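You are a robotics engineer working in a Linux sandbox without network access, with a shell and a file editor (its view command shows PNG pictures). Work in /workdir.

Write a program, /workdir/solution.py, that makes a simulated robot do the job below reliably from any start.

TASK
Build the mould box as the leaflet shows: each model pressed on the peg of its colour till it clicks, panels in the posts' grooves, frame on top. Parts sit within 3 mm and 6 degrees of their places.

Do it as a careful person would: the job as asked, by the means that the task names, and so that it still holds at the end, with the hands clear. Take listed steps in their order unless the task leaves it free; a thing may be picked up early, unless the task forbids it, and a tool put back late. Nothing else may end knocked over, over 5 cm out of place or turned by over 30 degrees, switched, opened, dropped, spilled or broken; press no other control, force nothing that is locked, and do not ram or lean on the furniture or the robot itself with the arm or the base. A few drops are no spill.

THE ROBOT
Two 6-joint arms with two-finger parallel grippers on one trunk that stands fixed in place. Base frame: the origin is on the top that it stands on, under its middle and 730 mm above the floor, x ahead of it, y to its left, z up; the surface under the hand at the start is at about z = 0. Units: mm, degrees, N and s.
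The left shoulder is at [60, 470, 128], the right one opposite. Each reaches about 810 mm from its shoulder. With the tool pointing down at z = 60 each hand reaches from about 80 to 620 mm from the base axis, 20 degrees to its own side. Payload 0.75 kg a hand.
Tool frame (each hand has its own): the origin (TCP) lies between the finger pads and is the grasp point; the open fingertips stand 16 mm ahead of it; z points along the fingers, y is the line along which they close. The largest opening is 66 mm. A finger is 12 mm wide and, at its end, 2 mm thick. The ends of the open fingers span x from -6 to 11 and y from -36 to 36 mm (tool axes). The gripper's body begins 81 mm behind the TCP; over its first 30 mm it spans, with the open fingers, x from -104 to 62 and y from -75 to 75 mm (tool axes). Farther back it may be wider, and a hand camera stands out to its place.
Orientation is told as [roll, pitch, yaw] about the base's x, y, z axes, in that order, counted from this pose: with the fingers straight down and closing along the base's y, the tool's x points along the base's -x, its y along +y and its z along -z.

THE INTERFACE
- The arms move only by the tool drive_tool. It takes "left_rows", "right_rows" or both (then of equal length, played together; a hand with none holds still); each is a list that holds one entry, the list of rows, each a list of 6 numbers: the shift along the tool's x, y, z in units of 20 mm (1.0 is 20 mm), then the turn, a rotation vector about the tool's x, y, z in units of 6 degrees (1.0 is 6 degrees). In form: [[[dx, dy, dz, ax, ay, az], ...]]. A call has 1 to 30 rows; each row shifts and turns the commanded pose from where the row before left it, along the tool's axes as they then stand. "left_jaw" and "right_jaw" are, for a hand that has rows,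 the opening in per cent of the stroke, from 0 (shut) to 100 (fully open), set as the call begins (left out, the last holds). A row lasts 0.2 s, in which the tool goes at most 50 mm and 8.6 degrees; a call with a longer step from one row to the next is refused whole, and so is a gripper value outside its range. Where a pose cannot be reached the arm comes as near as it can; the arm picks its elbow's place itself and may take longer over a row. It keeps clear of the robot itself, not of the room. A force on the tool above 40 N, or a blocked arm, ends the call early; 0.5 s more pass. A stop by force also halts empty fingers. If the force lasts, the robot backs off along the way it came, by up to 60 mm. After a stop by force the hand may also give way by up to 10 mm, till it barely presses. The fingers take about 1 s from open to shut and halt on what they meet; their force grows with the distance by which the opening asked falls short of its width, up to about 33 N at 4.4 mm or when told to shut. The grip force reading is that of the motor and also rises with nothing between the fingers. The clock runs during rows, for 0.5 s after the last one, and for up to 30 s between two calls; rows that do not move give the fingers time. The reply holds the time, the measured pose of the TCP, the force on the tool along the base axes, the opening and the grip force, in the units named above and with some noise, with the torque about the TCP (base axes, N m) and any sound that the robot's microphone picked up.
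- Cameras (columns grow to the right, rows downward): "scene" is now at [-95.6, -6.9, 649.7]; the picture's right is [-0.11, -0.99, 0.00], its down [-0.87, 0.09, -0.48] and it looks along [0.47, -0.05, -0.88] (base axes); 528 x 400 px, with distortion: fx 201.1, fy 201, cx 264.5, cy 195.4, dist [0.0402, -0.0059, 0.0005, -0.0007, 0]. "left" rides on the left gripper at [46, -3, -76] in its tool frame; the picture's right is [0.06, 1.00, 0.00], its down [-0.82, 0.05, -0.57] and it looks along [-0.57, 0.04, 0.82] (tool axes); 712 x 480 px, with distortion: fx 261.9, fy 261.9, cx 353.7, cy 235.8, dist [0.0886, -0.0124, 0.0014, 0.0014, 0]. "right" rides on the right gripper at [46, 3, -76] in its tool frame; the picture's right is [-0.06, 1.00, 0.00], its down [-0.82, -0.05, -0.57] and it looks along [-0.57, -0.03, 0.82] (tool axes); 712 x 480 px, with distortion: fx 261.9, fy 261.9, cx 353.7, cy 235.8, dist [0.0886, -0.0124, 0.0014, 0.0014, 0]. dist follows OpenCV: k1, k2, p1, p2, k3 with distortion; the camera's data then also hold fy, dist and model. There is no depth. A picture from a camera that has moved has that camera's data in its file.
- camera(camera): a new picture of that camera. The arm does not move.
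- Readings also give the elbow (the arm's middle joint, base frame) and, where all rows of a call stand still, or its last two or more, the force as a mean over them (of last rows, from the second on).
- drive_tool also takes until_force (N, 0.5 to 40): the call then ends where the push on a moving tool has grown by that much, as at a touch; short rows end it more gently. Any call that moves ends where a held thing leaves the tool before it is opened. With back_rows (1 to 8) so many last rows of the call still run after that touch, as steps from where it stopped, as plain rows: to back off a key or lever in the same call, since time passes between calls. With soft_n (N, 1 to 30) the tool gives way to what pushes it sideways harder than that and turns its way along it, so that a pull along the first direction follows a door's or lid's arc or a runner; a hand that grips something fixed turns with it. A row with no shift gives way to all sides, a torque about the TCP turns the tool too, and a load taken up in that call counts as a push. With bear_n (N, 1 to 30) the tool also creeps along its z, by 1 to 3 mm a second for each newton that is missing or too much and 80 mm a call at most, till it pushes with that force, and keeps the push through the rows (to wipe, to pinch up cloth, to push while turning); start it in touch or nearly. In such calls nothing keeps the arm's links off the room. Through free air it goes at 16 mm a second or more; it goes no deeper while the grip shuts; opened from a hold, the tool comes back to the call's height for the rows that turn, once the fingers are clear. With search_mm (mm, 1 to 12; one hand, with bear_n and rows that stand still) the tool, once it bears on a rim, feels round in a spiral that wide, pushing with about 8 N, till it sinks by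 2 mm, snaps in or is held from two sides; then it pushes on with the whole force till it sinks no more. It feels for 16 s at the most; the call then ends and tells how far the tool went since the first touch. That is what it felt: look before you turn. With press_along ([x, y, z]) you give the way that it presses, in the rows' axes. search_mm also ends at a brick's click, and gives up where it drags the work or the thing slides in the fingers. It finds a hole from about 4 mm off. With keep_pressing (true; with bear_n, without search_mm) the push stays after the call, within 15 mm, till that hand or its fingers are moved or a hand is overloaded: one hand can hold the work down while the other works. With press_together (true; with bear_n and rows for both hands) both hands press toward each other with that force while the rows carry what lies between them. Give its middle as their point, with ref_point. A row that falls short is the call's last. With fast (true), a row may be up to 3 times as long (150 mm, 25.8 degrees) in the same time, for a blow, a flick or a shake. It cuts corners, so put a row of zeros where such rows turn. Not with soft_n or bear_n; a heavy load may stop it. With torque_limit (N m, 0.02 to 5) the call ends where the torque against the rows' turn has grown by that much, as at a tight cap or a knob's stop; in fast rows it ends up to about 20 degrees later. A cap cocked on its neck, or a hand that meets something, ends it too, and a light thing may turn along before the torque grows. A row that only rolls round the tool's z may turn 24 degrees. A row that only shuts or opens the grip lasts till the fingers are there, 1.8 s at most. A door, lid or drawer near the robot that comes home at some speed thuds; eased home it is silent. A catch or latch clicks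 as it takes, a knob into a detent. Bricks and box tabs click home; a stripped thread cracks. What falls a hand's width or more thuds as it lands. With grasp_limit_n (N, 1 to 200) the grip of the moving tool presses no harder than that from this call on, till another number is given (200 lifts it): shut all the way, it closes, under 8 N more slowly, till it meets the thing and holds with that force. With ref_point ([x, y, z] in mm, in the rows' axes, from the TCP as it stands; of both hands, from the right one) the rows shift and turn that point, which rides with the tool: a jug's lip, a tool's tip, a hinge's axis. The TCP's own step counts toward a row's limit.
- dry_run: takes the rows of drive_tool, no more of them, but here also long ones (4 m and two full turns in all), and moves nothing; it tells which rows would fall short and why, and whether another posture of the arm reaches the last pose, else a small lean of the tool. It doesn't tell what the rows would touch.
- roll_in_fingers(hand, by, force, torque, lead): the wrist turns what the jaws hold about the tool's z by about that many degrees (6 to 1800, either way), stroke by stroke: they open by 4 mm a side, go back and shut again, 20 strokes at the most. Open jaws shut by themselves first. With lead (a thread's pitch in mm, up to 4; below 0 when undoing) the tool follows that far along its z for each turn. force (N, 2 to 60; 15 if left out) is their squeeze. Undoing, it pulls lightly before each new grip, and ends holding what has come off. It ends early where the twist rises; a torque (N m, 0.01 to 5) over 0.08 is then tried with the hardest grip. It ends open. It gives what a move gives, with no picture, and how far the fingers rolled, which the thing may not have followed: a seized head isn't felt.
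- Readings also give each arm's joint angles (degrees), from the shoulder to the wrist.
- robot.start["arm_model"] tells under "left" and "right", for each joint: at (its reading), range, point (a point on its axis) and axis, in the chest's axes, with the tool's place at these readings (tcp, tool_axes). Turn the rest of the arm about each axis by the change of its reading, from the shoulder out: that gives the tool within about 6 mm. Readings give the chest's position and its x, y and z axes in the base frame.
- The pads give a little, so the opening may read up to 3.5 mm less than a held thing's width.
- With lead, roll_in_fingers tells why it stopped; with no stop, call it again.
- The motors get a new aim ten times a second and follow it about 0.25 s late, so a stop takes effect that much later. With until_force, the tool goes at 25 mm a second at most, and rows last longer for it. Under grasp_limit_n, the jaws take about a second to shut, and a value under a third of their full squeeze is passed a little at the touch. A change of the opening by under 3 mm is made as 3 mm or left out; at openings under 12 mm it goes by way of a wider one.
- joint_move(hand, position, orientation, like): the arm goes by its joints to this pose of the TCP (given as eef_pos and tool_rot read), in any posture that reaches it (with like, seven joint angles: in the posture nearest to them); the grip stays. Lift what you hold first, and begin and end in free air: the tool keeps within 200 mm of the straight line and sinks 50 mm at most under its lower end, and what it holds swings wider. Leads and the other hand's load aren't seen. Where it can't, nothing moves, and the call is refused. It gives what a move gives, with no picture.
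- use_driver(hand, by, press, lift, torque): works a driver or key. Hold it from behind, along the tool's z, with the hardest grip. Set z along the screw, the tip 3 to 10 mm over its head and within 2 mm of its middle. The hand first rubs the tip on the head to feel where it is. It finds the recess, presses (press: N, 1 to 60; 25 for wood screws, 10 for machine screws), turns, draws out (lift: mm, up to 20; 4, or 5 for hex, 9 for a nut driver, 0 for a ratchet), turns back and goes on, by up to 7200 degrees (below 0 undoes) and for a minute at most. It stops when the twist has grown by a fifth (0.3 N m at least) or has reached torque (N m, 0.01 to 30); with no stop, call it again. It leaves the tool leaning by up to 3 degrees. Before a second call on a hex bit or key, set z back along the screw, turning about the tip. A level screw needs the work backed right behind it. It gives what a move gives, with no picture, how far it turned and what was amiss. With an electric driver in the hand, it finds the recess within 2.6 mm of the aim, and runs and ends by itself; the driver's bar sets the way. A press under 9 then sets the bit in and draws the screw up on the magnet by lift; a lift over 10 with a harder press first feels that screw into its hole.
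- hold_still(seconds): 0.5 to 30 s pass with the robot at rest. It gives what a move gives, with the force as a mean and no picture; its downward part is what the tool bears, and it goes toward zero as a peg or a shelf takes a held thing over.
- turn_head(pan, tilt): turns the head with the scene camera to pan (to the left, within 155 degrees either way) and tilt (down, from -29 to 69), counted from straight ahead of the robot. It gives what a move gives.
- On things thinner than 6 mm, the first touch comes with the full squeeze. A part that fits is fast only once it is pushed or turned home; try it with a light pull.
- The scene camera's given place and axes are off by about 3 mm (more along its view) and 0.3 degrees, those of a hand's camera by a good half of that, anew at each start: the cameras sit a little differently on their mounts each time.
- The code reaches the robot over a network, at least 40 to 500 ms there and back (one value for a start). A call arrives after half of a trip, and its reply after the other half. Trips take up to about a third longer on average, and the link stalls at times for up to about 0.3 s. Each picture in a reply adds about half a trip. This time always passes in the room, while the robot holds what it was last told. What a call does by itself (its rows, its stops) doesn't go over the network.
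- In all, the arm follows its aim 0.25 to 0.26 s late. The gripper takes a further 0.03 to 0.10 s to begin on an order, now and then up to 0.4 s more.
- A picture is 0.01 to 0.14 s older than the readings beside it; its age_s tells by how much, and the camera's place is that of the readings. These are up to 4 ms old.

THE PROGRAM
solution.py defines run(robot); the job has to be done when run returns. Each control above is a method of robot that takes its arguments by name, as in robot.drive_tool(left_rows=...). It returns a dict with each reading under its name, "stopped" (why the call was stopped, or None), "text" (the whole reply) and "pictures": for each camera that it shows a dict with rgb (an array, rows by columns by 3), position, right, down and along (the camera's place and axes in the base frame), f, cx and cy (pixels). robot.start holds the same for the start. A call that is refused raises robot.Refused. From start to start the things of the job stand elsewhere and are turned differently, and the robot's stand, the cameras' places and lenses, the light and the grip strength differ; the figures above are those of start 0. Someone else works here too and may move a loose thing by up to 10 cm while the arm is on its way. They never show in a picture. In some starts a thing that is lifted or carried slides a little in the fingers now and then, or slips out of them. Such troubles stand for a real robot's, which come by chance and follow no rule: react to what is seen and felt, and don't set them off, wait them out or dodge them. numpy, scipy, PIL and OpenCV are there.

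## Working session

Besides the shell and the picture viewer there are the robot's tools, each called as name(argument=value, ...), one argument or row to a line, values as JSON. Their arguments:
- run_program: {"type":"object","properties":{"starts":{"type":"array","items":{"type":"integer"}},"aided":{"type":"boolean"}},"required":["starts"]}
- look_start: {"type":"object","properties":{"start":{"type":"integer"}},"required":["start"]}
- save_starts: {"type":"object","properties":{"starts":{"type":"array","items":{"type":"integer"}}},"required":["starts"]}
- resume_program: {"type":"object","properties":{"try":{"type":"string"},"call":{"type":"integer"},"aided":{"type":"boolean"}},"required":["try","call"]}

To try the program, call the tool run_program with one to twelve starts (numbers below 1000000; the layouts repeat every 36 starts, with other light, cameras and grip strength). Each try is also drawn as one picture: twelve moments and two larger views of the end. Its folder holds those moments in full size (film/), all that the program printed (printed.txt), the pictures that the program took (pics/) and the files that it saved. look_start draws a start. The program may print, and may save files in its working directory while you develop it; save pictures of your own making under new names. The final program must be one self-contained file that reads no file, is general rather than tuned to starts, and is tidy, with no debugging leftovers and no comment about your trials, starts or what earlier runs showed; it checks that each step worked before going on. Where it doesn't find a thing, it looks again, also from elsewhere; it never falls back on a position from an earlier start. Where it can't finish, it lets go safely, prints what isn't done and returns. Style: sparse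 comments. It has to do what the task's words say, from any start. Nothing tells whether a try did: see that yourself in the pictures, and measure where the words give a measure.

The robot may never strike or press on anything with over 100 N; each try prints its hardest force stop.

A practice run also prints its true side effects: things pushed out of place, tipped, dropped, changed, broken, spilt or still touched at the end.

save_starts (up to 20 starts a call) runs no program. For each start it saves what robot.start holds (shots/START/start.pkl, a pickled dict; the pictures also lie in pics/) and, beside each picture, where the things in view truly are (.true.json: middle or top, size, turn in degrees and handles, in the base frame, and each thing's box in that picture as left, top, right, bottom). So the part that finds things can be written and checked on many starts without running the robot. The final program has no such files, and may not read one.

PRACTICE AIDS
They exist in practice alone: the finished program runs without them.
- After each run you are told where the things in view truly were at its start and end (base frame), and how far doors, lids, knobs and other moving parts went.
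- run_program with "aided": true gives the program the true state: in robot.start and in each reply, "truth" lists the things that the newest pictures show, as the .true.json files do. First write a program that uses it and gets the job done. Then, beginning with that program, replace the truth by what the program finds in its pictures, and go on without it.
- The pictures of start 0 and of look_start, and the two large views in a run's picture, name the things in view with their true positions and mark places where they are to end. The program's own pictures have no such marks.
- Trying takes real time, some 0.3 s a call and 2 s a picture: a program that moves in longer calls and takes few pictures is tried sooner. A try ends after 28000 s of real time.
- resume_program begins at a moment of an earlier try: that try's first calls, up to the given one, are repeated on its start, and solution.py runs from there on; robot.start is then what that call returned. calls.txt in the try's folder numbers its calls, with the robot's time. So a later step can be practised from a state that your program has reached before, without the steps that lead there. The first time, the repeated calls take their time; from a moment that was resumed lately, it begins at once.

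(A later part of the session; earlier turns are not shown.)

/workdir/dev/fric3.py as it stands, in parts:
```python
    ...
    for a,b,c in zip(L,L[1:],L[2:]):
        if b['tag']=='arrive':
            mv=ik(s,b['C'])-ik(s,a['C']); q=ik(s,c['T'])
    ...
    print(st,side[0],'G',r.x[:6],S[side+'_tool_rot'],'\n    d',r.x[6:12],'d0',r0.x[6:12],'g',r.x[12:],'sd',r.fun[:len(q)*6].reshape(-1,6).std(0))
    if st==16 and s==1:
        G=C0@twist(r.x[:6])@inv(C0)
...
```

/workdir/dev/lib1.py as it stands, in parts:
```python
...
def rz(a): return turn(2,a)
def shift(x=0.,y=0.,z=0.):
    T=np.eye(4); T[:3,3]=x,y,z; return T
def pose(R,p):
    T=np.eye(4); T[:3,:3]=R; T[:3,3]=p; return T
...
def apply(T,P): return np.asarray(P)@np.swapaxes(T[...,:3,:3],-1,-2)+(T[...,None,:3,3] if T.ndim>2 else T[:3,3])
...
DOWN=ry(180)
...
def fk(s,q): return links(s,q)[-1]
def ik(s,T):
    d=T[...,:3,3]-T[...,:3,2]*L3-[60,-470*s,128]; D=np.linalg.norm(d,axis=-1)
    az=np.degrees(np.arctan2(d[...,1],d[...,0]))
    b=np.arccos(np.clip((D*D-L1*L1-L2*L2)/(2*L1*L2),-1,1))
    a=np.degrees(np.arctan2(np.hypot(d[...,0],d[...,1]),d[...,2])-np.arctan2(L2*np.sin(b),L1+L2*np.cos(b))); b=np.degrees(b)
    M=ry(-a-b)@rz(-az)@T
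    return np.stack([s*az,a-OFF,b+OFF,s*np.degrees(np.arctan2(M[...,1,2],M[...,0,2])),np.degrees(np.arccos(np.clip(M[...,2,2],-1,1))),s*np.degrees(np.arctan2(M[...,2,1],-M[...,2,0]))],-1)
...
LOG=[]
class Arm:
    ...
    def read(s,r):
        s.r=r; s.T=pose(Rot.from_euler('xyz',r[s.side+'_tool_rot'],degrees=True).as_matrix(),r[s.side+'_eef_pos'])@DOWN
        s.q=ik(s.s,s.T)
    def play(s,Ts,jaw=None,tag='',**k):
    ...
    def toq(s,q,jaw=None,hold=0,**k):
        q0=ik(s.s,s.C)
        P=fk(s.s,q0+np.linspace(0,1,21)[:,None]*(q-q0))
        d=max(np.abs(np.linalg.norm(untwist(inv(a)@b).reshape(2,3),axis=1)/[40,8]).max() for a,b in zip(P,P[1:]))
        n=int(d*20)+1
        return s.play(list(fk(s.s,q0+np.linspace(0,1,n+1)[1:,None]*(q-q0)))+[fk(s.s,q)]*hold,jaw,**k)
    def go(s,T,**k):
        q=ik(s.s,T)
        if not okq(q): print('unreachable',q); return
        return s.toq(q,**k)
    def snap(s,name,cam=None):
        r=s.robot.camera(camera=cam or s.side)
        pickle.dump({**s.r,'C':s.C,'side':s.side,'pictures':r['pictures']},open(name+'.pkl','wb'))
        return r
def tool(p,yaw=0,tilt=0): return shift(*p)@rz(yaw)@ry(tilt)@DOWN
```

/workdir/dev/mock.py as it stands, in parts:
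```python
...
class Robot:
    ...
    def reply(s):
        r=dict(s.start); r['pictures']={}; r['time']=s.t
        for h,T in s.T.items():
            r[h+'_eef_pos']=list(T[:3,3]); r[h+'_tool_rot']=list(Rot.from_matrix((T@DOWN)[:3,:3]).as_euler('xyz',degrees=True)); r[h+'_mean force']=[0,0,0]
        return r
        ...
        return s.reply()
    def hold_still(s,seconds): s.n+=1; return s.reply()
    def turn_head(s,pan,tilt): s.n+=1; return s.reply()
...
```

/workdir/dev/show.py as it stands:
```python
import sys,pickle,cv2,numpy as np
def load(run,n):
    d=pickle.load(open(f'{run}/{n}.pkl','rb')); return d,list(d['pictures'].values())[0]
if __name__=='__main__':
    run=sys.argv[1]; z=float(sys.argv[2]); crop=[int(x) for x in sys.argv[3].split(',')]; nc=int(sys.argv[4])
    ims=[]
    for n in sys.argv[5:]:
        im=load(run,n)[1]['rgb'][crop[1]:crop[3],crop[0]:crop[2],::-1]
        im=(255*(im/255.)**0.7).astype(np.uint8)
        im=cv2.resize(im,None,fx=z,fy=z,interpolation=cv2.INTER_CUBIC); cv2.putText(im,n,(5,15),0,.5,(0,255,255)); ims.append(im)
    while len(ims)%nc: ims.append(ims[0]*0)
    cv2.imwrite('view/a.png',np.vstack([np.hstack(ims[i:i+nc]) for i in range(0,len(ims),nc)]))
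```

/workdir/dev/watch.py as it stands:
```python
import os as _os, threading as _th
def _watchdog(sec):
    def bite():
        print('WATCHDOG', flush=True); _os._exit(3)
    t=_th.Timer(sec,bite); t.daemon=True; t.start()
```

```bash
cd /workdir; sed -i "s/if b\['tag'\]=='arrive':/if b['tag']=='arrive' and c['tag']=='wait' and np.allclose(b['C'],c['C']):/; s/if st==16 and s==1:/if 0:/" dev/fric3.py; python3 dev/fric3.py; grep -c . runs/007_start0/printed.txt
```

```text
0 r G [ 0.26  0.25  8.04  0.74 -0.85  0.07] [-0.4, 0.5, 0.0] 
    d [0.19 0.99 0.43 0.12 0.23 0.15] d0 [0.24 1.12 0.62 0.23 0.3  0.28] g [ 0.   -0.14 -0.12 -0.5  -1.21 -5.99] sd [0.11 0.23 0.27 0.08 0.2  0.17]
0 l G [ 0.36 -0.27  4.88 -0.56 -0.63  0.1 ] [0.5, 0.4, -0.1] 
    d [0.08 1.08 0.67 0.01 0.3  0.19] d0 [0.13 1.15 0.82 0.08 0.4  0.33] g [-0.   -0.08 -0.13 -0.28 -0.51 -4.04] sd [0.1  0.29 0.31 0.18 0.28 0.25]
3 r G [-0.81  0.19  5.38  0.47 -0.78 -0.04] [-0.5, 0.5, 0.1] 
    d [0.14 1.09 0.43 0.04 0.18 0.14] d0 [0.19 1.22 0.66 0.15 0.26 0.27] g [ 0.   -0.15 -0.07 -1.32 -0.61  0.16] sd [0.1  0.21 0.34 0.08 0.25 0.18]
3 l G [ 0.51  0.07  5.61 -0.72 -0.59 -0.01] [0.7, 0.5, 0.0] 
    d [0.06 0.89 0.48 0.01 0.27 0.23] d0 [0.09 0.99 0.72 0.1  0.44 0.39] g [ 0.   -0.08 -0.11 -0.6  -0.57  2.1 ] sd [0.09 0.13 0.17 0.09 0.11 0.18]
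16 r G [-0.5  -0.94  5.57  0.53 -0.64 -0.05] [-0.5, 0.5, 0.1] 
    d [0.12 1.   0.33 0.11 0.11 0.16] d0 [0.18 1.14 0.52 0.2  0.23 0.31] g [ 0.   -0.16 -0.02 -0.87 -0.04 -1.85] sd [0.07 0.14 0.2  0.11 0.16 0.17]
16 l G [ 0.22  1.37  9.96 -0.91 -0.74 -0.02] [0.6, 0.5, 0.0] 
    d [0.15 1.18 0.47 0.1  0.32 0.18] d0 [0.19 1.25 0.64 0.17 0.43 0.33] g [-0.   -0.17 -0.11 -1.21  0.56 -4.53] sd [0.09 0.15 0.19 0.15 0.19 0.19]
0
```

```bash
cd /workdir
python3 - <<'E'
import sys; sys.path.insert(0,'dev')
from show import *
def c(n,x,y,w,z,g=.55):
    im=load('runs/005_start0',n)[1]['rgb'][y-w:y+w,x-w:x+w,::-1]
    return cv2.resize((255*(im/255.)**g).astype(np.uint8),(480,480),interpolation=cv2.INTER_CUBIC)
r1=[c('post1',344,165,45,0),c('post2',343,162,48,0),c('post6',368,243,35,0)]
r2=[c('post4',364,163,48,0),c('frame1',105,55,55,0,1),c('base2',130,55,55,0,1)]
r3=[c('base3',340,168,35,0,1),c('grip0',712-538,480-437,42,0,.8),c('base1',333,80,45,0,1)]
cv2.imwrite('view/a.png',np.vstack([np.hstack(r) for r in (r1,r2,r3)]))
E
```

```text
(no output)
```

View /workdir/view/a.png

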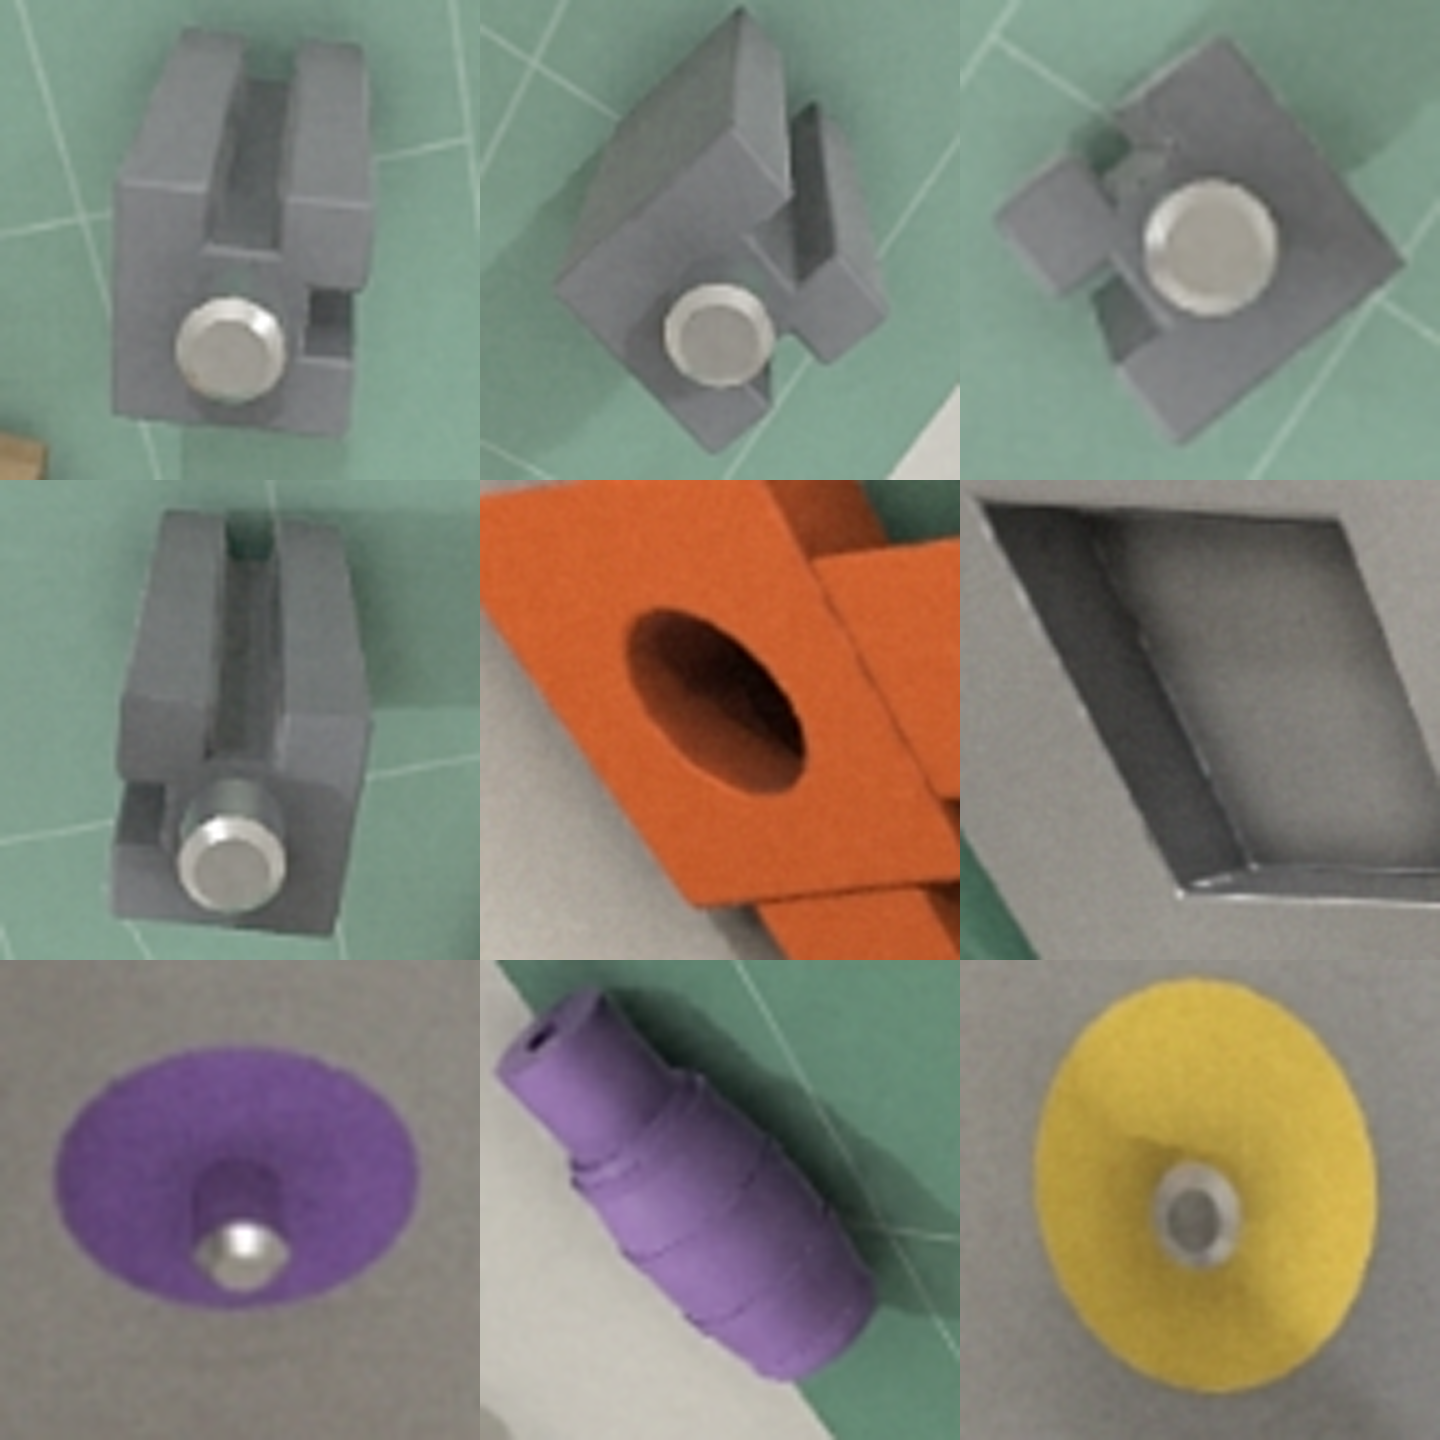

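```bash
cd /workdir; cat dev/lib1.py dev/watch.py > solution.py; cat >> solution.py <<'E'
def run(robot):
    _watchdog(400)
    L,R=Arm(robot,'left'),Arm(robot,'right')
    th=robot.start['truth']; B=[t for t in th if t['name']=='mould base'][0]
    st={295:0,326:3,310:16}[int(B['centre'][0])]
    A=R
    def sync(T):
        r=robot.joint_move(hand=A.side,position=[float(x) for x in T[:3,3]],orientation=[float(x) for x in Rot.from_matrix((T@DOWN)[:3,:3]).as_euler('xyz',degrees=True)])
        A.read(r); A.C=T; print('sync',r['time'],ik(1,T)-A.q,r['stopped']); return r
    def log(tag,r): print(tag,r['time'],'C',A.C[:3,3],'T',A.T[:3,3],'dq',ik(1,A.C)-A.q,'F',r['right_force'],r.get('right_mean force'),r['right_grip_width'],r['right_grasp_force'],[l for l in r['text'].split('\n') if ':' not in l or not l.startswith(('left','right','chest','time','head'))])
    L.go(tool((250,330,200),-30))
    print(sync(A.T)['text'][-300:])
    if st==0:
        A.go(tool((300,-60,90),20,-15)); q0=ik(1,A.C)
        amp=np.array([.5,1.8,1.2,.6,.8,.7])
        for u in np.r_[np.arange(1,9),np.arange(7,-9,-1),np.arange(-7,9)]/8:
            r=A.play([fk(1,q0+amp*u)],tag='ramp')
        for i in range(6):
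            r=robot.hold_still(seconds=1); A.read(r); LOG.append(dict(tag='creep',C=A.C,T=A.T,r={k:v for k,v in r.items() if k!='pictures'}))
        for n in (1,2,3):
          for u in (-1,1):
            r=A.play([fk(1,q0+amp*u*1.2)]*n,tag='jump')
            r=robot.hold_still(seconds=.5); A.read(r); LOG.append(dict(tag='after',C=A.C,T=A.T,r={k:v for k,v in r.items() if k!='pictures'}))
    if st==3:
        P=apply(shift(*B['centre'])@rz(B['yaw']),[0,-40,0])
        A.go(tool((P[0],P[1],50),20),jaw=0); log('above',A.play([A.C]*5))
        for i in range(22): log('down',A.play([shift(z=-2.5)@A.C]*2))
        for i in range(5): log('up',A.play([shift(z=10)@A.C]*2))
        log('until',A.play([shift(z=-4*k)@A.C for k in range(1,12)],until_force=6))
        log('still',A.play([A.C]*3))
        log('bear5',A.play([A.C]*10,bear_n=5)); log('still',A.play([A.C]*3))
        log('bear15',A.play([A.C]*10,bear_n=15)); log('still',A.play([A.C]*3))
        log('bear28',A.play([A.C]*10,bear_n=28)); log('still',A.play([A.C]*3))
        log('up',A.play([shift(z=10*k)@A.C for k in range(1,6)]))
    if st==16:
        for nm in ('model cask','model capstan'):
            m=[t for t in th if t['name']==nm][0]; c=m['centre']
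            A.go(tool((c[0],c[1],140),0))
            for k,(y,t) in enumerate([(0,0),(90,0),(90,25),(180,0)]):
                A.go(tool((c[0],c[1],70),m['yaw']+y+(0 if m['yaw']>-100 else 90),t),hold=2); A.snap(nm[6:]+str(k))
        A.go(tool((280,-150,200),0)); L.go(tool((280,200,200),0))
        A.go(tool((300,-60,200),0,0),hold=2); L.go(tool((290,110,170),-90,-55),hold=2); L.snap('grip0')
        A.go(tool((300,-60,200),90,0),hold=2,jaw=30); L.snap('grip1')
        pickle.dump(A.r,open('gripR.pkl','wb'))
    pickle.dump(LOG,open('log.pkl','wb'))
E
cat >> dev/mock.py <<'E'
E
python3 - <<'E'
s=open('/workdir/dev/mock.py').read()
s=s.replace("    def hold_still","    def joint_move(s,hand,position,orientation,like=None):\n        s.T[hand]=pose(Rot.from_euler('xyz',orientation,degrees=True).as_matrix(),position)@DOWN; return s.reply()\n    def hold_still")
open('/workdir/dev/mock.py','w').write(s)
E
for s in 0 3 16; do timeout -s INT 30 python3 dev/mock.py $s 2>&1 | grep -E "unreach|^start|Error" ; done
```

```text
start 0 calls 49 pics 0 t 11
AssertionError: [-33.91   4.68 -43.45  -4.73  -6.76   0.03]
start 3 calls 39 pics 0 t 26
start 16 calls 16 pics 10 t 35
```

run_program(
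  starts=[0,3,16],
  aided=true,
)

```text
start 0: the program crashed; ended at 50 s after 50 calls; force stops 0; side effects: none; picture: runs/008_start0/film.png
truly, at the start (base frame, mm): mould base middle [295.0, -51.0, 12.0], turned -107.0 degrees; corner post middle [412.0, 218.0, 36.0], turned -131.0 degrees; corner post middle [104.0, 114.0, 36.0], turned 111.0 degrees; corner post middle [209.0, 325.0, 36.0], turned -107.0 degrees; corner post middle [428.0, 334.0, 36.0], turned -104.0 degrees; short side panel middle [246.0, 246.0, 34.0], turned -115.0 degrees; short side panel middle [278.0, 231.0, 34.0], turned -115.0 degrees; long side panel middle [311.0, 216.0, 34.0], turned -115.0 degrees; long side panel middle [344.0, 201.0, 34.0], turned -115.0 degrees; tie frame middle [349.0, -316.0, 6.0], turned -82.0 degrees; model buoy middle [184.0, -221.0, 13.0], turned 39.0 degrees; model cask middle [149.0, 61.0, 11.0], turned 116.0 degrees; model capstan middle [175.0, -289.0, 12.0], turned -34.0 degrees; mould box leaflet middle [555.0, 44.0, 133.0], turned -92.0 degrees; slotted block middle [295.0, 223.0, 11.0], turned -115.0 degrees; silicone tub middle [600.0, -320.0, 65.0], turned -90.0 degrees
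truly, at the end (base frame, mm): mould base middle [295.0, -51.0, 12.0], turned -107.0 degrees; corner post middle [412.0, 218.0, 36.0], turned -131.0 degrees; corner post middle [104.0, 114.0, 36.0], turned 111.0 degrees; corner post middle [209.0, 325.0, 36.0], turned -107.0 degrees; corner post middle [428.0, 334.0, 36.0], turned -104.0 degrees; short side panel middle [246.0, 246.0, 34.0], turned -115.0 degrees; short side panel middle [278.0, 231.0, 34.0], turned -115.0 degrees; long side panel middle [311.0, 216.0, 34.0], turned -115.0 degrees; long side panel middle [344.0, 201.0, 34.0], turned -115.0 degrees; tie frame middle [349.0, -316.0, 6.0], turned -82.0 degrees; model buoy middle [184.0, -221.0, 13.0], turned 39.0 degrees; model cask middle [149.0, 61.0, 11.0], turned 116.0 degrees; model capstan middle [175.0, -289.0, 12.0], turned -34.0 degrees; slotted block middle [295.0, 223.0, 11.0], turned -115.0 degrees; wheelhouse roof middle [195.0, 525.0, 9.0], turned -100.0 degrees; lamp mast middle [285.0, 540.0, 27.0], turned -90.0 degrees
sync 3.3 [-0.01 -0.13 -0.03  0.01  0.02  0.1 ] None
t_moment: [0.02, 0.01, -0.03]
right_grip_width: 66.1
right_grasp_force: 0.1
right_joint angles: [41.9, 12.5, 0.0, 76.5, 0.0, 91.8, 41.8]
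right_elbow: [151.9, -387.9, 408.2]
chest position: [-0.0, 0.0, 128.0]
chest axes: [[1.0, 0.0, 0.0], [0.0, 1.0, 0.0], [0.0, 0.0, 1.0]]
head pan, tilt: [-6.2, 61.6]
Traceback (most recent call last):
  File "solution.py", line 104, in run
    r=A.play([fk(1,q0+amp*u*1.2)]*n,tag='jump')
  File "solution.py", line 58, in play
    r=s.robot.drive_tool(**a,**k); s.read(r)
Refused: row 1 steps farther than a row can; nothing moved

start 3: the program ran to its end; ended at 50 s after 40 calls; force stops 1, the hardest at 44 N; side effects: none; picture: runs/008_start3/film.png
truly, at the start (base frame, mm): mould base middle [326.0, -18.0, 12.0], turned -15.0 degrees; corner post middle [223.0, 230.0, 36.0], turned 135.0 degrees; corner post middle [165.0, -78.0, 36.0], turned 128.0 degrees; corner post middle [150.0, 213.0, 36.0], turned 68.0 degrees; corner post middle [263.0, 293.0, 36.0], turned -28.0 degrees; short side panel middle [302.0, 186.0, 34.0], turned -73.0 degrees; short side panel middle [336.0, 197.0, 34.0], turned -73.0 degrees; long side panel middle [371.0, 208.0, 34.0], turned -73.0 degrees; long side panel middle [405.0, 219.0, 34.0], turned -73.0 degrees; tie frame middle [408.0, -265.0, 6.0], turned -105.0 degrees; model buoy middle [126.0, -183.0, 13.0], turned 117.0 degrees; model cask middle [156.0, -376.0, 11.0], turned 123.0 degrees; model capstan middle [284.0, -275.0, 12.0], turned 91.0 degrees; slotted block middle [354.0, 202.0, 11.0], turned -73.0 degrees; mould box leaflet middle [617.0, 1.0, 133.0], turned -89.0 degrees; silicone tub middle [650.0, -370.0, 65.0], turned -90.0 degrees
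truly, at the end (base frame, mm): mould base middle [326.0, -18.0, 12.0], turned -15.0 degrees; corner post middle [223.0, 230.0, 36.0], turned 135.0 degrees; corner post middle [165.0, -78.0, 36.0], turned 128.0 degrees; corner post middle [150.0, 213.0, 36.0], turned 68.0 degrees; corner post middle [263.0, 293.0, 36.0], turned -28.0 degrees; short side panel middle [302.0, 186.0, 34.0], turned -73.0 degrees; short side panel middle [336.0, 197.0, 34.0], turned -73.0 degrees; long side panel middle [371.0, 208.0, 34.0], turned -73.0 degrees; long side panel middle [405.0, 219.0, 34.0], turned -73.0 degrees; tie frame middle [408.0, -265.0, 6.0], turned -105.0 degrees; model buoy middle [126.0, -183.0, 13.0], turned 117.0 degrees; model cask middle [156.0, -376.0, 11.0], turned 123.0 degrees; model capstan middle [284.0, -275.0, 12.0], turned 91.0 degrees; wheelhouse roof middle [245.0, 475.0, 9.0], turned -100.0 degrees; slotted block middle [354.0, 202.0, 11.0], turned -73.0 degrees; lamp mast middle [335.0, 490.0, 27.0], turned -90.0 degrees
] None 0.0 0.0 ['stops so far: 1, the hardest at 44 N']
up 31.8 C [318.5 -52.3  53.1] T [316.1 -56.3  38.9] dq [ 0.   -1.4  -0.45  0.02 -0.07  0.08] F [-0.9, -1.5, -4.4] None 0.0 0.1 ['stops so far: 1, the hardest at 44 N']
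up 32.8 C [318.5 -52.3  63.1] T [316.1 -56.4  46.2] dq [-0.   -1.61 -0.63  0.04  0.18  0.07] F [-0.3, -2.1, -5.6] None 0.0 0.2 ['stops so far: 1, the hardest at 44 N']
up 33.8 C [318.5 -52.3  73.1] T [316.2 -56.1  55.9] dq [-0.01 -1.62 -0.67  0.04  0.23  0.06] F [-0.9, 0.3, -5.3] None 0.0 0.1 ['stops so far: 1, the hardest at 44 N']
right stopped in row 5 (right hand): the force on the tool changed by as much as was asked; the commanded pose now lies on the row's line, as far along as the tool got
until 35.4 C [318.9 -51.8  55.6] T [318.9 -51.8  55.6] dq [0. 0. 0. 0. 0. 0.] F [3.4, 4.3, 0.4] None 0.0 0.0 ['stops so far: 1, the hardest at 44 N', "stopped in row 5 (right hand): the force on the tool changed by as much as was asked; the commanded pose now lies on the row's line, as far along as the tool got"]
still 36.6 C [318.9 -51.8  55.6] T [318.9 -51.8  55.5] dq [ 0.   -0.01 -0.01 -0.    0.02  0.  ] F [4.1, 6.5, 1.5] [3.36, 6.13, 0.88] 0.0 0.1 ['stops so far: 1, the hardest at 44 N']
bear5 39.3 C [318.9 -51.8  55.6] T [320.5 -48.7  35.1] dq [-0.02 -1.23 -2.1  -0.03  4.75 -0.08] F [1.2, 2.4, 3.3] [2.31, 3.69, 2.83] 0.0 0.1 ['stops so far: 1, the hardest at 44 N']
still 40.5 C [318.9 -51.8  55.6] T [320.6 -49.   34.4] dq [ 0.   -1.34 -2.05 -0.01  4.67 -0.07] F [1.4, 1.9, 3.6] [1.19, 2.18, 3.45] 0.0 0.1 ['stops so far: 1, the hardest at 44 N']
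bear15 43.1 C [318.9 -51.8  55.6] T [321.8 -46.4  33.2] dq [ 0.01 -1.34 -2.34 -0.15  5.94  0.03] F [0.9, 1.9, 17.9] [0.5, 1.14, 16.79] 0.3 1.6 ['stops so far: 1, the hardest at 44 N']
still 44.3 C [318.9 -51.8  55.6] T [321.8 -46.4  33.2] dq [ 0.01 -1.34 -2.34 -0.15  5.94  0.03] F [0.7, 1.7, 16.7] [0.45, 1.23, 17.52] 0.3 1.2 ['stops so far: 1, the hardest at 44 N']
bear28 46.9 C [318.9 -51.8  55.6] T [323.1 -44.3  33.3] dq [ 0.03 -1.22 -2.58 -0.2   6.98  0.1 ] F [-2.9, -3.4, 31.3] [-1.49, -2.14, 29.44] 1.1 3.0 ['stops so far: 1, the hardest at 44 N']
still 48.1 C [318.9 -51.8  55.6] T [323.1 -44.3  33.3] dq [ 0.03 -1.22 -2.58 -0.2   6.98  0.1 ] F [-2.1, -3.7, 31.5] [-2.11, -3.72, 31.7] 1.1 2.5 ['stops so far: 1, the hardest at 44 N']
up 49.7 C [318.9 -51.8 105.6] T [318.2 -53.2  42.2] dq [ 0.09 -4.01 -5.83 -0.2   8.96  0.16] F [-1.8, -4.6, -3.5] None 0.0 0.1 ['stops so far: 1, the hardest at 44 N']

start 16: the program ran to its end; ended at 51 s after 27 calls; force stops 0; side effects: none; picture: runs/008_start16/film.png
truly, at the start (base frame, mm): mould base middle [310.0, -16.0, 12.0], turned -80.0 degrees; corner post middle [435.0, -57.0, 36.0], turned -92.0 degrees; corner post middle [254.0, 159.0, 36.0], turned 30.0 degrees; corner post middle [40.0, 189.0, 36.0], turned 26.0 degrees; corner post middle [288.0, 298.0, 36.0], turned -144.0 degrees; short side panel middle [312.0, 198.0, 34.0], turned -105.0 degrees; short side panel middle [346.0, 189.0, 34.0], turned -105.0 degrees; long side panel middle [381.0, 180.0, 34.0], turned -105.0 degrees; long side panel middle [416.0, 170.0, 34.0], turned -105.0 degrees; tie frame middle [342.0, -294.0, 6.0], turned -96.0 degrees; model buoy middle [222.0, -401.0, 13.0], turned -73.0 degrees; model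 cask middle [180.0, -195.0, 11.0], turned -69.0 degrees; model capstan middle [233.0, -179.0, 12.0], turned -136.0 degrees; slotted block middle [364.0, 184.0, 11.0], turned -105.0 degrees; mould box leaflet middle [598.0, -88.0, 133.0], turned -87.0 degrees; silicone tub middle [650.0, -370.0, 65.0], turned -90.0 degrees
truly, at the end (base frame, mm): mould base middle [310.0, -16.0, 12.0], turned -80.0 degrees; corner post middle [435.0, -57.0, 36.0], turned -92.0 degrees; corner post middle [254.0, 159.0, 36.0], turned 30.0 degrees; corner post middle [40.0, 189.0, 36.0], turned 26.0 degrees; corner post middle [288.0, 298.0, 36.0], turned -144.0 degrees; short side panel middle [312.0, 198.0, 34.0], turned -105.0 degrees; short side panel middle [346.0, 189.0, 34.0], turned -105.0 degrees; long side panel middle [381.0, 180.0, 34.0], turned -105.0 degrees; long side panel middle [416.0, 170.0, 34.0], turned -105.0 degrees; tie frame middle [342.0, -294.0, 6.0], turned -96.0 degrees; model buoy middle [222.0, -401.0, 13.0], turned -73.0 degrees; model cask middle [180.0, -195.0, 11.0], turned -69.0 degrees; model capstan middle [233.0, -179.0, 12.0], turned -136.0 degrees; slotted block middle [364.0, 184.0, 11.0], turned -105.0 degrees; mould box leaflet middle [598.0, -88.0, 133.0], turned -87.0 degrees; wheelhouse roof middle [245.0, 475.0, 9.0], turned -100.0 degrees
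sync 3.1 [-0.02 -0.15  0.01 -0.01 -0.   -0.02] None
t_moment: [0.02, -0.01, -0.02]
right_grip_width: 66.0
right_grasp_force: 0.1
right_joint angles: [50.5, 9.6, 0.0, 80.7, 0.1, 90.6, 50.3]
right_elbow: [129.1, -386.0, 414.1]
chest position: [0.1, 0.3, 128.0]
chest axes: [[1.0, 0.0, 0.0], [0.0, 1.0, 0.0], [0.0, 0.0, 1.0]]
head pan, tilt: [-11.6, 64.9]
```

```bash
cd /workdir; sed -e "s/'stops so far[^']*'//" runs/008_start3/printed.txt | sed -n '11,36p' | cut -c1-330; ls runs/008_start0; cat runs/008_start0/calls.txt | head -4
```

```text
down 7.6 C [315.64 -56.64  47.51] T [313.  -61.4  41.8] dq [ 0.04 -0.06 -1.08 -0.03  0.14 -0.14] F [-4.4, -5.2, 0.9] None 0.0 23.1 []
down 8.6 C [315.64 -56.64  45.01] T [313.2 -60.7  39.8] dq [ 0.02 -0.16 -0.8  -0.03 -0.04 -0.17] F [-4.2, -6.5, 1.7] None 0.0 22.9 []
down 9.6 C [315.64 -56.64  42.51] T [313.5 -60.4  36.4] dq [ 0.02 -0.4  -0.57 -0.01 -0.17 -0.17] F [-3.5, -6.8, 1.0] None 0.0 22.7 []
down 10.6 C [315.64 -56.64  40.01] T [314.3 -59.   35.5] dq [ 0.   -0.35 -0.33  0.02 -0.11 -0.2 ] F [-1.2, -2.6, 2.8] None 0.0 22.7 []
down 11.6 C [315.64 -56.64  37.51] T [314.6 -58.7  33.3] dq [ 0.01 -0.4  -0.16  0.02 -0.21 -0.09] F [-2.3, -2.7, 1.9] None 0.0 23.1 []
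down 12.6 C [315.64 -56.64  35.01] T [314.8 -58.5  32.9] dq [ 0.05 -0.25  0.01 -0.06 -0.47 -0.02] F [-1.9, -2.3, 7.1] None 0.0 22.8 []
down 13.6 C [315.64 -56.64  32.51] T [314.7 -58.1  32.8] dq [ 0.03 -0.03  0.11 -0.08 -0.66 -0.04] F [0.1, 0.1, 11.8] None 0.0 22.9 []
down 14.6 C [315.64 -56.64  30.01] T [315.2 -57.   32.9] dq [-0.    0.19  0.27 -0.05 -0.68 -0.08] F [0.9, 1.2, 16.2] None 0.0 22.9 []
down 15.6 C [315.64 -56.64  27.51] T [315.6 -56.5  32.9] dq [-0.01  0.41  0.4   0.   -0.81 -0.11] F [2.4, 3.0, 18.4] None 0.0 22.8 []
down 16.6 C [315.64 -56.64  25.01] T [315.9 -56.   32.8] dq [-0.    0.68  0.42 -0.04 -0.82 -0.09] F [1.5, 1.5, 20.8] None 0.0 22.7 []
down 17.6 C [315.64 -56.64  22.51] T [316.2 -55.6  32.8] dq [ 0.01  0.88  0.59 -0.05 -1.05 -0.07] F [-0.4, 1.1, 21.7] None 0.0 22.6 []
down 18.6 C [315.64 -56.64  20.01] T [316.4 -55.3  32.8] dq [ 0.02  1.11  0.7  -0.07 -1.25 -0.05] F [-1.4, -2.2, 22.9] None 0.0 22.7 []
down 19.6 C [315.64 -56.64  17.51] T [316.9 -54.6  32.7] dq [ 0.01  1.39  0.71 -0.04 -1.18 -0.07] F [-1.4, -1.5, 27.3] None 0.0 23.0 []
down 20.7 C [315.64 -56.64  15.01] T [317.  -54.5  32.7] dq [ 0.05  1.62  0.83 -0.13 -1.46  0.01] F [-3.1, -3.6, 28.6] None 0.0 23.1 []
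down 21.7 C [315.64 -56.64  12.51] T [317.7 -53.3  32.8] dq [ 0.04  1.81  1.02 -0.1  -1.49  0.18] F [-1.1, -2.2, 34.1] None 0.0 22.6 []
down 22.7 C [315.64 -56.64  10.01] T [318.  -52.8  32.8] dq [ 0.05  2.1   1.03 -0.14 -1.51  0.32] F [-1.4, -2.0, 35.8] None 0.0 22.9 []
down 23.7 C [315.64 -56.64   7.51] T [318.2 -52.5  32.8] dq [ 0.03  2.4   1.03 -0.09 -1.59  0.29] F [-1.8, -2.0, 37.7] None 0.0 22.8 []
right stopped in row 2 (right hand): the force on the tool passed its limit at 44 N (the readings are from after the stop); the commanded pose is now the measured one
down 24.7 C [318.5 -52.3  33.1] T [318.5 -52.3  33.1] dq [0. 0. 0. 0. 0. 0.] F [-1.4, -2.0, -2.0] None 0.0 22.7 [, 'stopped in row 2 (right hand): the force on the tool passed its limit at 44 N (the readings are from after the stop); the commanded pose is now the measured one']
down 25.7 C [318.5 -52.3  30.6] T [318.2 -52.7  33.2] dq [ 0.02  0.25  0.11 -0.07 -0.43  0.05] F [-0.8, -2.9, 0.9] None 0.0 0.1 []
down 26.7 C [318.5 -52.3  28.1] T [318.5 -52.1  33.1] dq [ 0.02  0.41  0.32 -0.09 -0.67  0.06] F [0.2, 1.0, 5.0] None 0.0 0.4 []
down 27.8 C [318.5 -52.3  25.6] T [318.7 -51.6  33.2] dq [-0.04  0.62  0.49  0.05 -0.89 -0.06] F [-0.1, 0.7, 10.9] None 0.3 0.6 []
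down 28.8 C [318.5 -52.3  23.1] T [319.4 -50.6  33.1] dq [-0.01  0.86  0.55 -0.01 -0.77  0.  ] F [1.3, 1.9, 13.9] None 0.5 1.8 []
up 29.8 C [318.5 -52.3  33.1] T [318.6 -52.5  33.1] dq [ 0.02  0.02 -0.04 -0.    0.02  0.13] F [-1.7, -2.0, -1.0] None 0.0 0.1 []
up 30.8 C [318.5 -52.3  43.1] T [316.7 -55.3  34.9] dq [ 0.01 -0.7  -0.44 -0.01  0.01  0.1 ] F [-2.3, -4.1, -4.0] None 0.0 0.0 []
up 31.8 C [318.5 -52.3  53.1] T [316.1 -56.3  38.9] dq [ 0.   -1.4  -0.45  0.02 -0.07  0.08] F [-0.9, -1.5, -4.4] None 0.0 0.1 []
calls.txt
film
film.png
pics
printed.txt
solution.py
1 2.5 s drive_tool
2 3.3 s joint_move
3 5.2 s drive_tool
4 6.0 s drive_tool
```

```bash
cd /workdir; python3 dev/show.py runs/008_start16 3 270,110,440,260 4 cask0 cask1 cask2 cask3; cp view/a.png view/b.png; python3 dev/show.py runs/008_start16 1.43 0,0,712,480 2 grip0 grip1; python3 -c "
import cv2,numpy as np
a=cv2.imread('view/a.png')[::-1,::-1];b=cv2.imread('view/b.png');w=min(a.shape[1],b.shape[1]);cv2.imwrite('view/a.png',cv2.resize(np.vstack([a[:,:w],b[:,:w]]),None,fx=.8,fy=.8,interpolation=cv2.INTER_AREA))"
```

```text
(no output)
```

View /workdir/view/a.png

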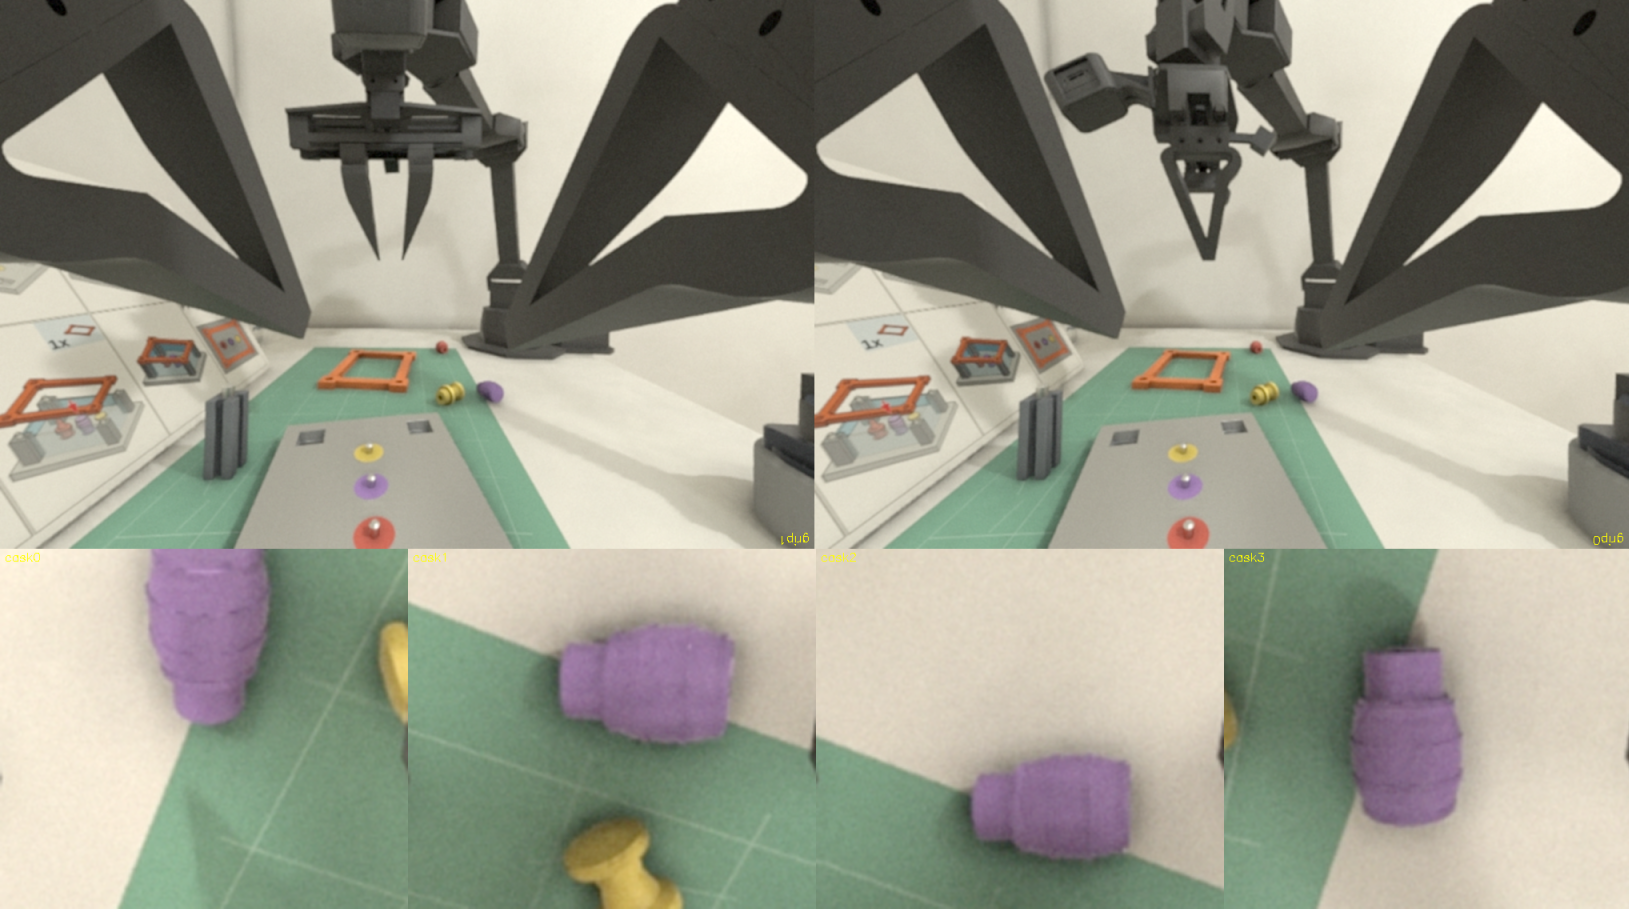

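```bash
cd /workdir
cat dev/lib1.py dev/watch.py > solution.py; cat >> solution.py <<'E'
def run(robot):
    _watchdog(400)
    L,A=Arm(robot,'left'),Arm(robot,'right')
    def sync(T):
        r=robot.joint_move(hand=A.side,position=[float(x) for x in T[:3,3]],orientation=[float(x) for x in Rot.from_matrix((T@DOWN)[:3,:3]).as_euler('xyz',degrees=True)])
        A.read(r); A.C=T
    def wait(tag,t):
        r=robot.hold_still(seconds=t); A.read(r); LOG.append(dict(tag=tag,C=A.C,T=A.T,r={k:v for k,v in r.items() if k!='pictures'}))
    L.go(tool((250,330,200),-30))
    sync(A.T)
    A.go(tool((300,-60,110),20,-15)); q0=ik(1,A.C)
    amp=np.array([.5,1.6,1.2,.6,.8,.7])
    try:
        for u in np.r_[np.arange(1,9),np.arange(7,-9,-1),np.arange(-7,9)]/8:
            r=A.play([fk(1,q0+amp*u)],tag='ramp')
        for i in range(5): wait('creep',1)
        for n in (0,1,2):
          for u in (-1,1):
            A.toq(q0+amp*u*1.2,hold=n,tag='jump'); wait('after',.5); wait('after',.5)
        for u in (-1,1,-1,1):
            A.toq(q0+amp*u*1.2,tag='jump')
            A.play([fk(1,q0+amp*.5*a) for a in (0,-u*.9,0,u*.8,0,-u*.7,0,u*.6,0,-u*.5,0,u*.4,0)],tag='dither'); wait('after',.5)
    finally: pickle.dump(LOG,open('log.pkl','wb'))
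E
timeout -s INT 30 python3 dev/mock.py 0
```

```text
start 0 calls 77 pics 0 t 26
```

run_program(
  starts=[0],
)

```text
start 0: the program ran to its end; ended at 91 s after 78 calls; force stops 0; side effects: none; picture: runs/009_start0/film.png
truly, at the start (base frame, mm): mould base middle [295.0, -51.0, 12.0], turned -107.0 degrees; corner post middle [412.0, 218.0, 36.0], turned -131.0 degrees; corner post middle [104.0, 114.0, 36.0], turned 111.0 degrees; corner post middle [209.0, 325.0, 36.0], turned -107.0 degrees; corner post middle [428.0, 334.0, 36.0], turned -104.0 degrees; short side panel middle [246.0, 246.0, 34.0], turned -115.0 degrees; short side panel middle [278.0, 231.0, 34.0], turned -115.0 degrees; long side panel middle [311.0, 216.0, 34.0], turned -115.0 degrees; long side panel middle [344.0, 201.0, 34.0], turned -115.0 degrees; tie frame middle [349.0, -316.0, 6.0], turned -82.0 degrees; model buoy middle [184.0, -221.0, 13.0], turned 39.0 degrees; model cask middle [149.0, 61.0, 11.0], turned 116.0 degrees; model capstan middle [175.0, -289.0, 12.0], turned -34.0 degrees; mould box leaflet middle [555.0, 44.0, 133.0], turned -92.0 degrees; slotted block middle [295.0, 223.0, 11.0], turned -115.0 degrees; silicone tub middle [600.0, -320.0, 65.0], turned -90.0 degrees
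truly, at the end (base frame, mm): mould base middle [295.0, -51.0, 12.0], turned -107.0 degrees; corner post middle [412.0, 218.0, 36.0], turned -131.0 degrees; corner post middle [104.0, 114.0, 36.0], turned 111.0 degrees; corner post middle [209.0, 325.0, 36.0], turned -107.0 degrees; corner post middle [428.0, 334.0, 36.0], turned -104.0 degrees; short side panel middle [246.0, 246.0, 34.0], turned -115.0 degrees; short side panel middle [278.0, 231.0, 34.0], turned -115.0 degrees; long side panel middle [311.0, 216.0, 34.0], turned -115.0 degrees; long side panel middle [344.0, 201.0, 34.0], turned -115.0 degrees; tie frame middle [349.0, -316.0, 6.0], turned -82.0 degrees; model buoy middle [184.0, -221.0, 13.0], turned 39.0 degrees; model cask middle [149.0, 61.0, 11.0], turned 116.0 degrees; model capstan middle [175.0, -289.0, 12.0], turned -34.0 degrees; slotted block middle [295.0, 223.0, 11.0], turned -115.0 degrees; mould box leaflet middle [555.0, 44.0, 133.0], turned -92.0 degrees; wheelhouse roof middle [195.0, 525.0, 9.0], turned -100.0 degrees
```

```bash
cd /workdir; cat > dev/ramp.py <<'E'
from lib1 import *
import glob
LG=pickle.load(open(sorted(glob.glob('runs/*_start0/log.pkl'))[-1],'rb'))
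q0=ik(1,LG[1]['C'])
im=np.full((1000,1500,3),255,np.uint8)
for j in range(6):
    ox,oy=(j%2)*750,(j//2)*333; sc=70 if j in(1,2) else 150
    pts=[[(int(ox+10+(e['r']['time']-5)*7.5),int(oy+166-(ik(1,e[k])-q0)[j]*sc+(-.7*sc if j==1 else 0))) for e in LG[1:]] for k in 'CT']
    cv2.line(im,(ox,oy+166),(ox+740,oy+166),(200,200,200)); cv2.putText(im,f'q{j} {sc}px/deg',(ox+5,oy+15),0,.5,0)
    for p,c in zip(pts,((0,0,255),(255,0,0))):
        cv2.polylines(im,[np.array(p)],False,c,1,cv2.LINE_AA)
        for u in p: cv2.circle(im,u,2,c,-1)
cv2.imwrite('view/a.png',im)
for e in LG[46:]: print(e['tag'],e['r']['time'],ik(1,e['C'])-ik(1,e['T']),e['T'][:3,3])
E
python3 dev/ramp.py
```

```text
creep 48.0 [ 0.15 -0.32 -0.3   0.01  0.23  0.01] [291.4 -67.6  85.5]
jump 49.2 [ 0.   -2.8  -0.31 -0.08 -0.66  0.06] [308.8 -57.6 109.7]
after 50.3 [ 0.01 -2.53 -0.35  0.   -0.24  0.06] [309.5 -56.5 112. ]
after 51.4 [ 0.04 -2.5  -0.31 -0.07 -0.26  0.05] [309.6 -56.4 112.5]
jump 52.5 [ 0.15 -0.25  0.3   0.16  0.11  0.34] [291.1 -66.6  85.3]
after 53.6 [ 0.18 -0.29  0.26 -0.01  0.05  0.45] [290.7 -66.9  84.7]
after 54.8 [ 0.14 -0.3   0.19  0.08  0.05  0.36] [290.5 -67.2  84.3]
jump 56.0 [-0.34 -2.55 -0.44 -0.01 -0.55 -0.28] [306.4 -56.4 111.1]
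after 57.2 [-0.32 -2.52 -0.31 -0.   -0.59 -0.33] [306.8 -56.  112.1]
after 58.3 [-0.31 -2.41 -0.37 -0.01 -0.5  -0.3 ] [306.9 -56.  112.8]
jump 59.6 [-0.15 -0.29  0.43  0.14 -0.18 -0.31] [288.9 -65.7  85.6]
after 60.8 [-0.15 -0.33  0.41  0.12 -0.24 -0.21] [288.7 -66.   85.1]
after 61.9 [-0.18 -0.26  0.22  0.14 -0.13 -0.27] [288.3 -66.4  84.7]
jump 63.4 [-0.29 -2.51 -0.15 -0.25 -0.69 -0.25] [306.6 -55.5 112.9]
after 64.5 [-0.34 -2.5  -0.08 -0.16 -0.71 -0.32] [306.6 -55.1 113.4]
after 65.7 [-0.31 -2.42 -0.08 -0.17 -0.64 -0.27] [306.9 -55.  114.1]
jump 67.1 [ 0.01 -0.3   0.49 -0.09 -0.27  0.25] [289.4 -66.1  85.6]
after 68.3 [-0.01 -0.29  0.36 -0.07 -0.16  0.22] [289.2 -66.3  85.1]
after 69.4 [-0.02 -0.33  0.33 -0.09 -0.22  0.3 ] [288.9 -66.6  84.6]
jump 70.5 [-0.04 -2.38 -0.88 -0.33 -0.41 -0.08] [306.9 -58.7 110. ]
dither 73.8 [ 0.07 -0.69 -0.36  0.2   0.19 -0.21] [300.4 -61.8 102.5]
after 74.9 [ 0.09 -0.73 -0.31  0.11  0.11 -0.15] [300.3 -61.8 102.4]
jump 75.8 [ 0.17  0.07 -0.24  0.31  0.47 -0.04] [291.  -68.   85.3]
dither 79.0 [-0.03 -1.92 -0.14 -0.   -0.17  0.02] [298.9 -61.9  93.3]
after 80.2 [ 0.   -1.91 -0.14 -0.01 -0.18  0.05] [299.1 -62.   93.4]
jump 81.0 [-0.23 -2.58 -1.05 -0.03 -0.13 -0.38] [306.3 -58.2 107.6]
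dither 84.3 [ 0.11 -0.65 -0.59 -0.02  0.17  0.18] [299.5 -62.8 101.4]
after 85.4 [ 0.11 -0.65 -0.59 -0.02  0.17  0.18] [299.5 -62.8 101.4]
jump 86.3 [ 0.2   0.06 -0.25  0.22  0.6   0.12] [291.1 -67.7  85.1]
dither 89.6 [ 0.14 -1.7  -0.59 -0.11 -0.09  0.29] [298.9 -64.2  92.6]
after 90.7 [ 0.16 -1.73 -0.45 -0.13 -0.2   0.34] [299.2 -64.   93.1]
```

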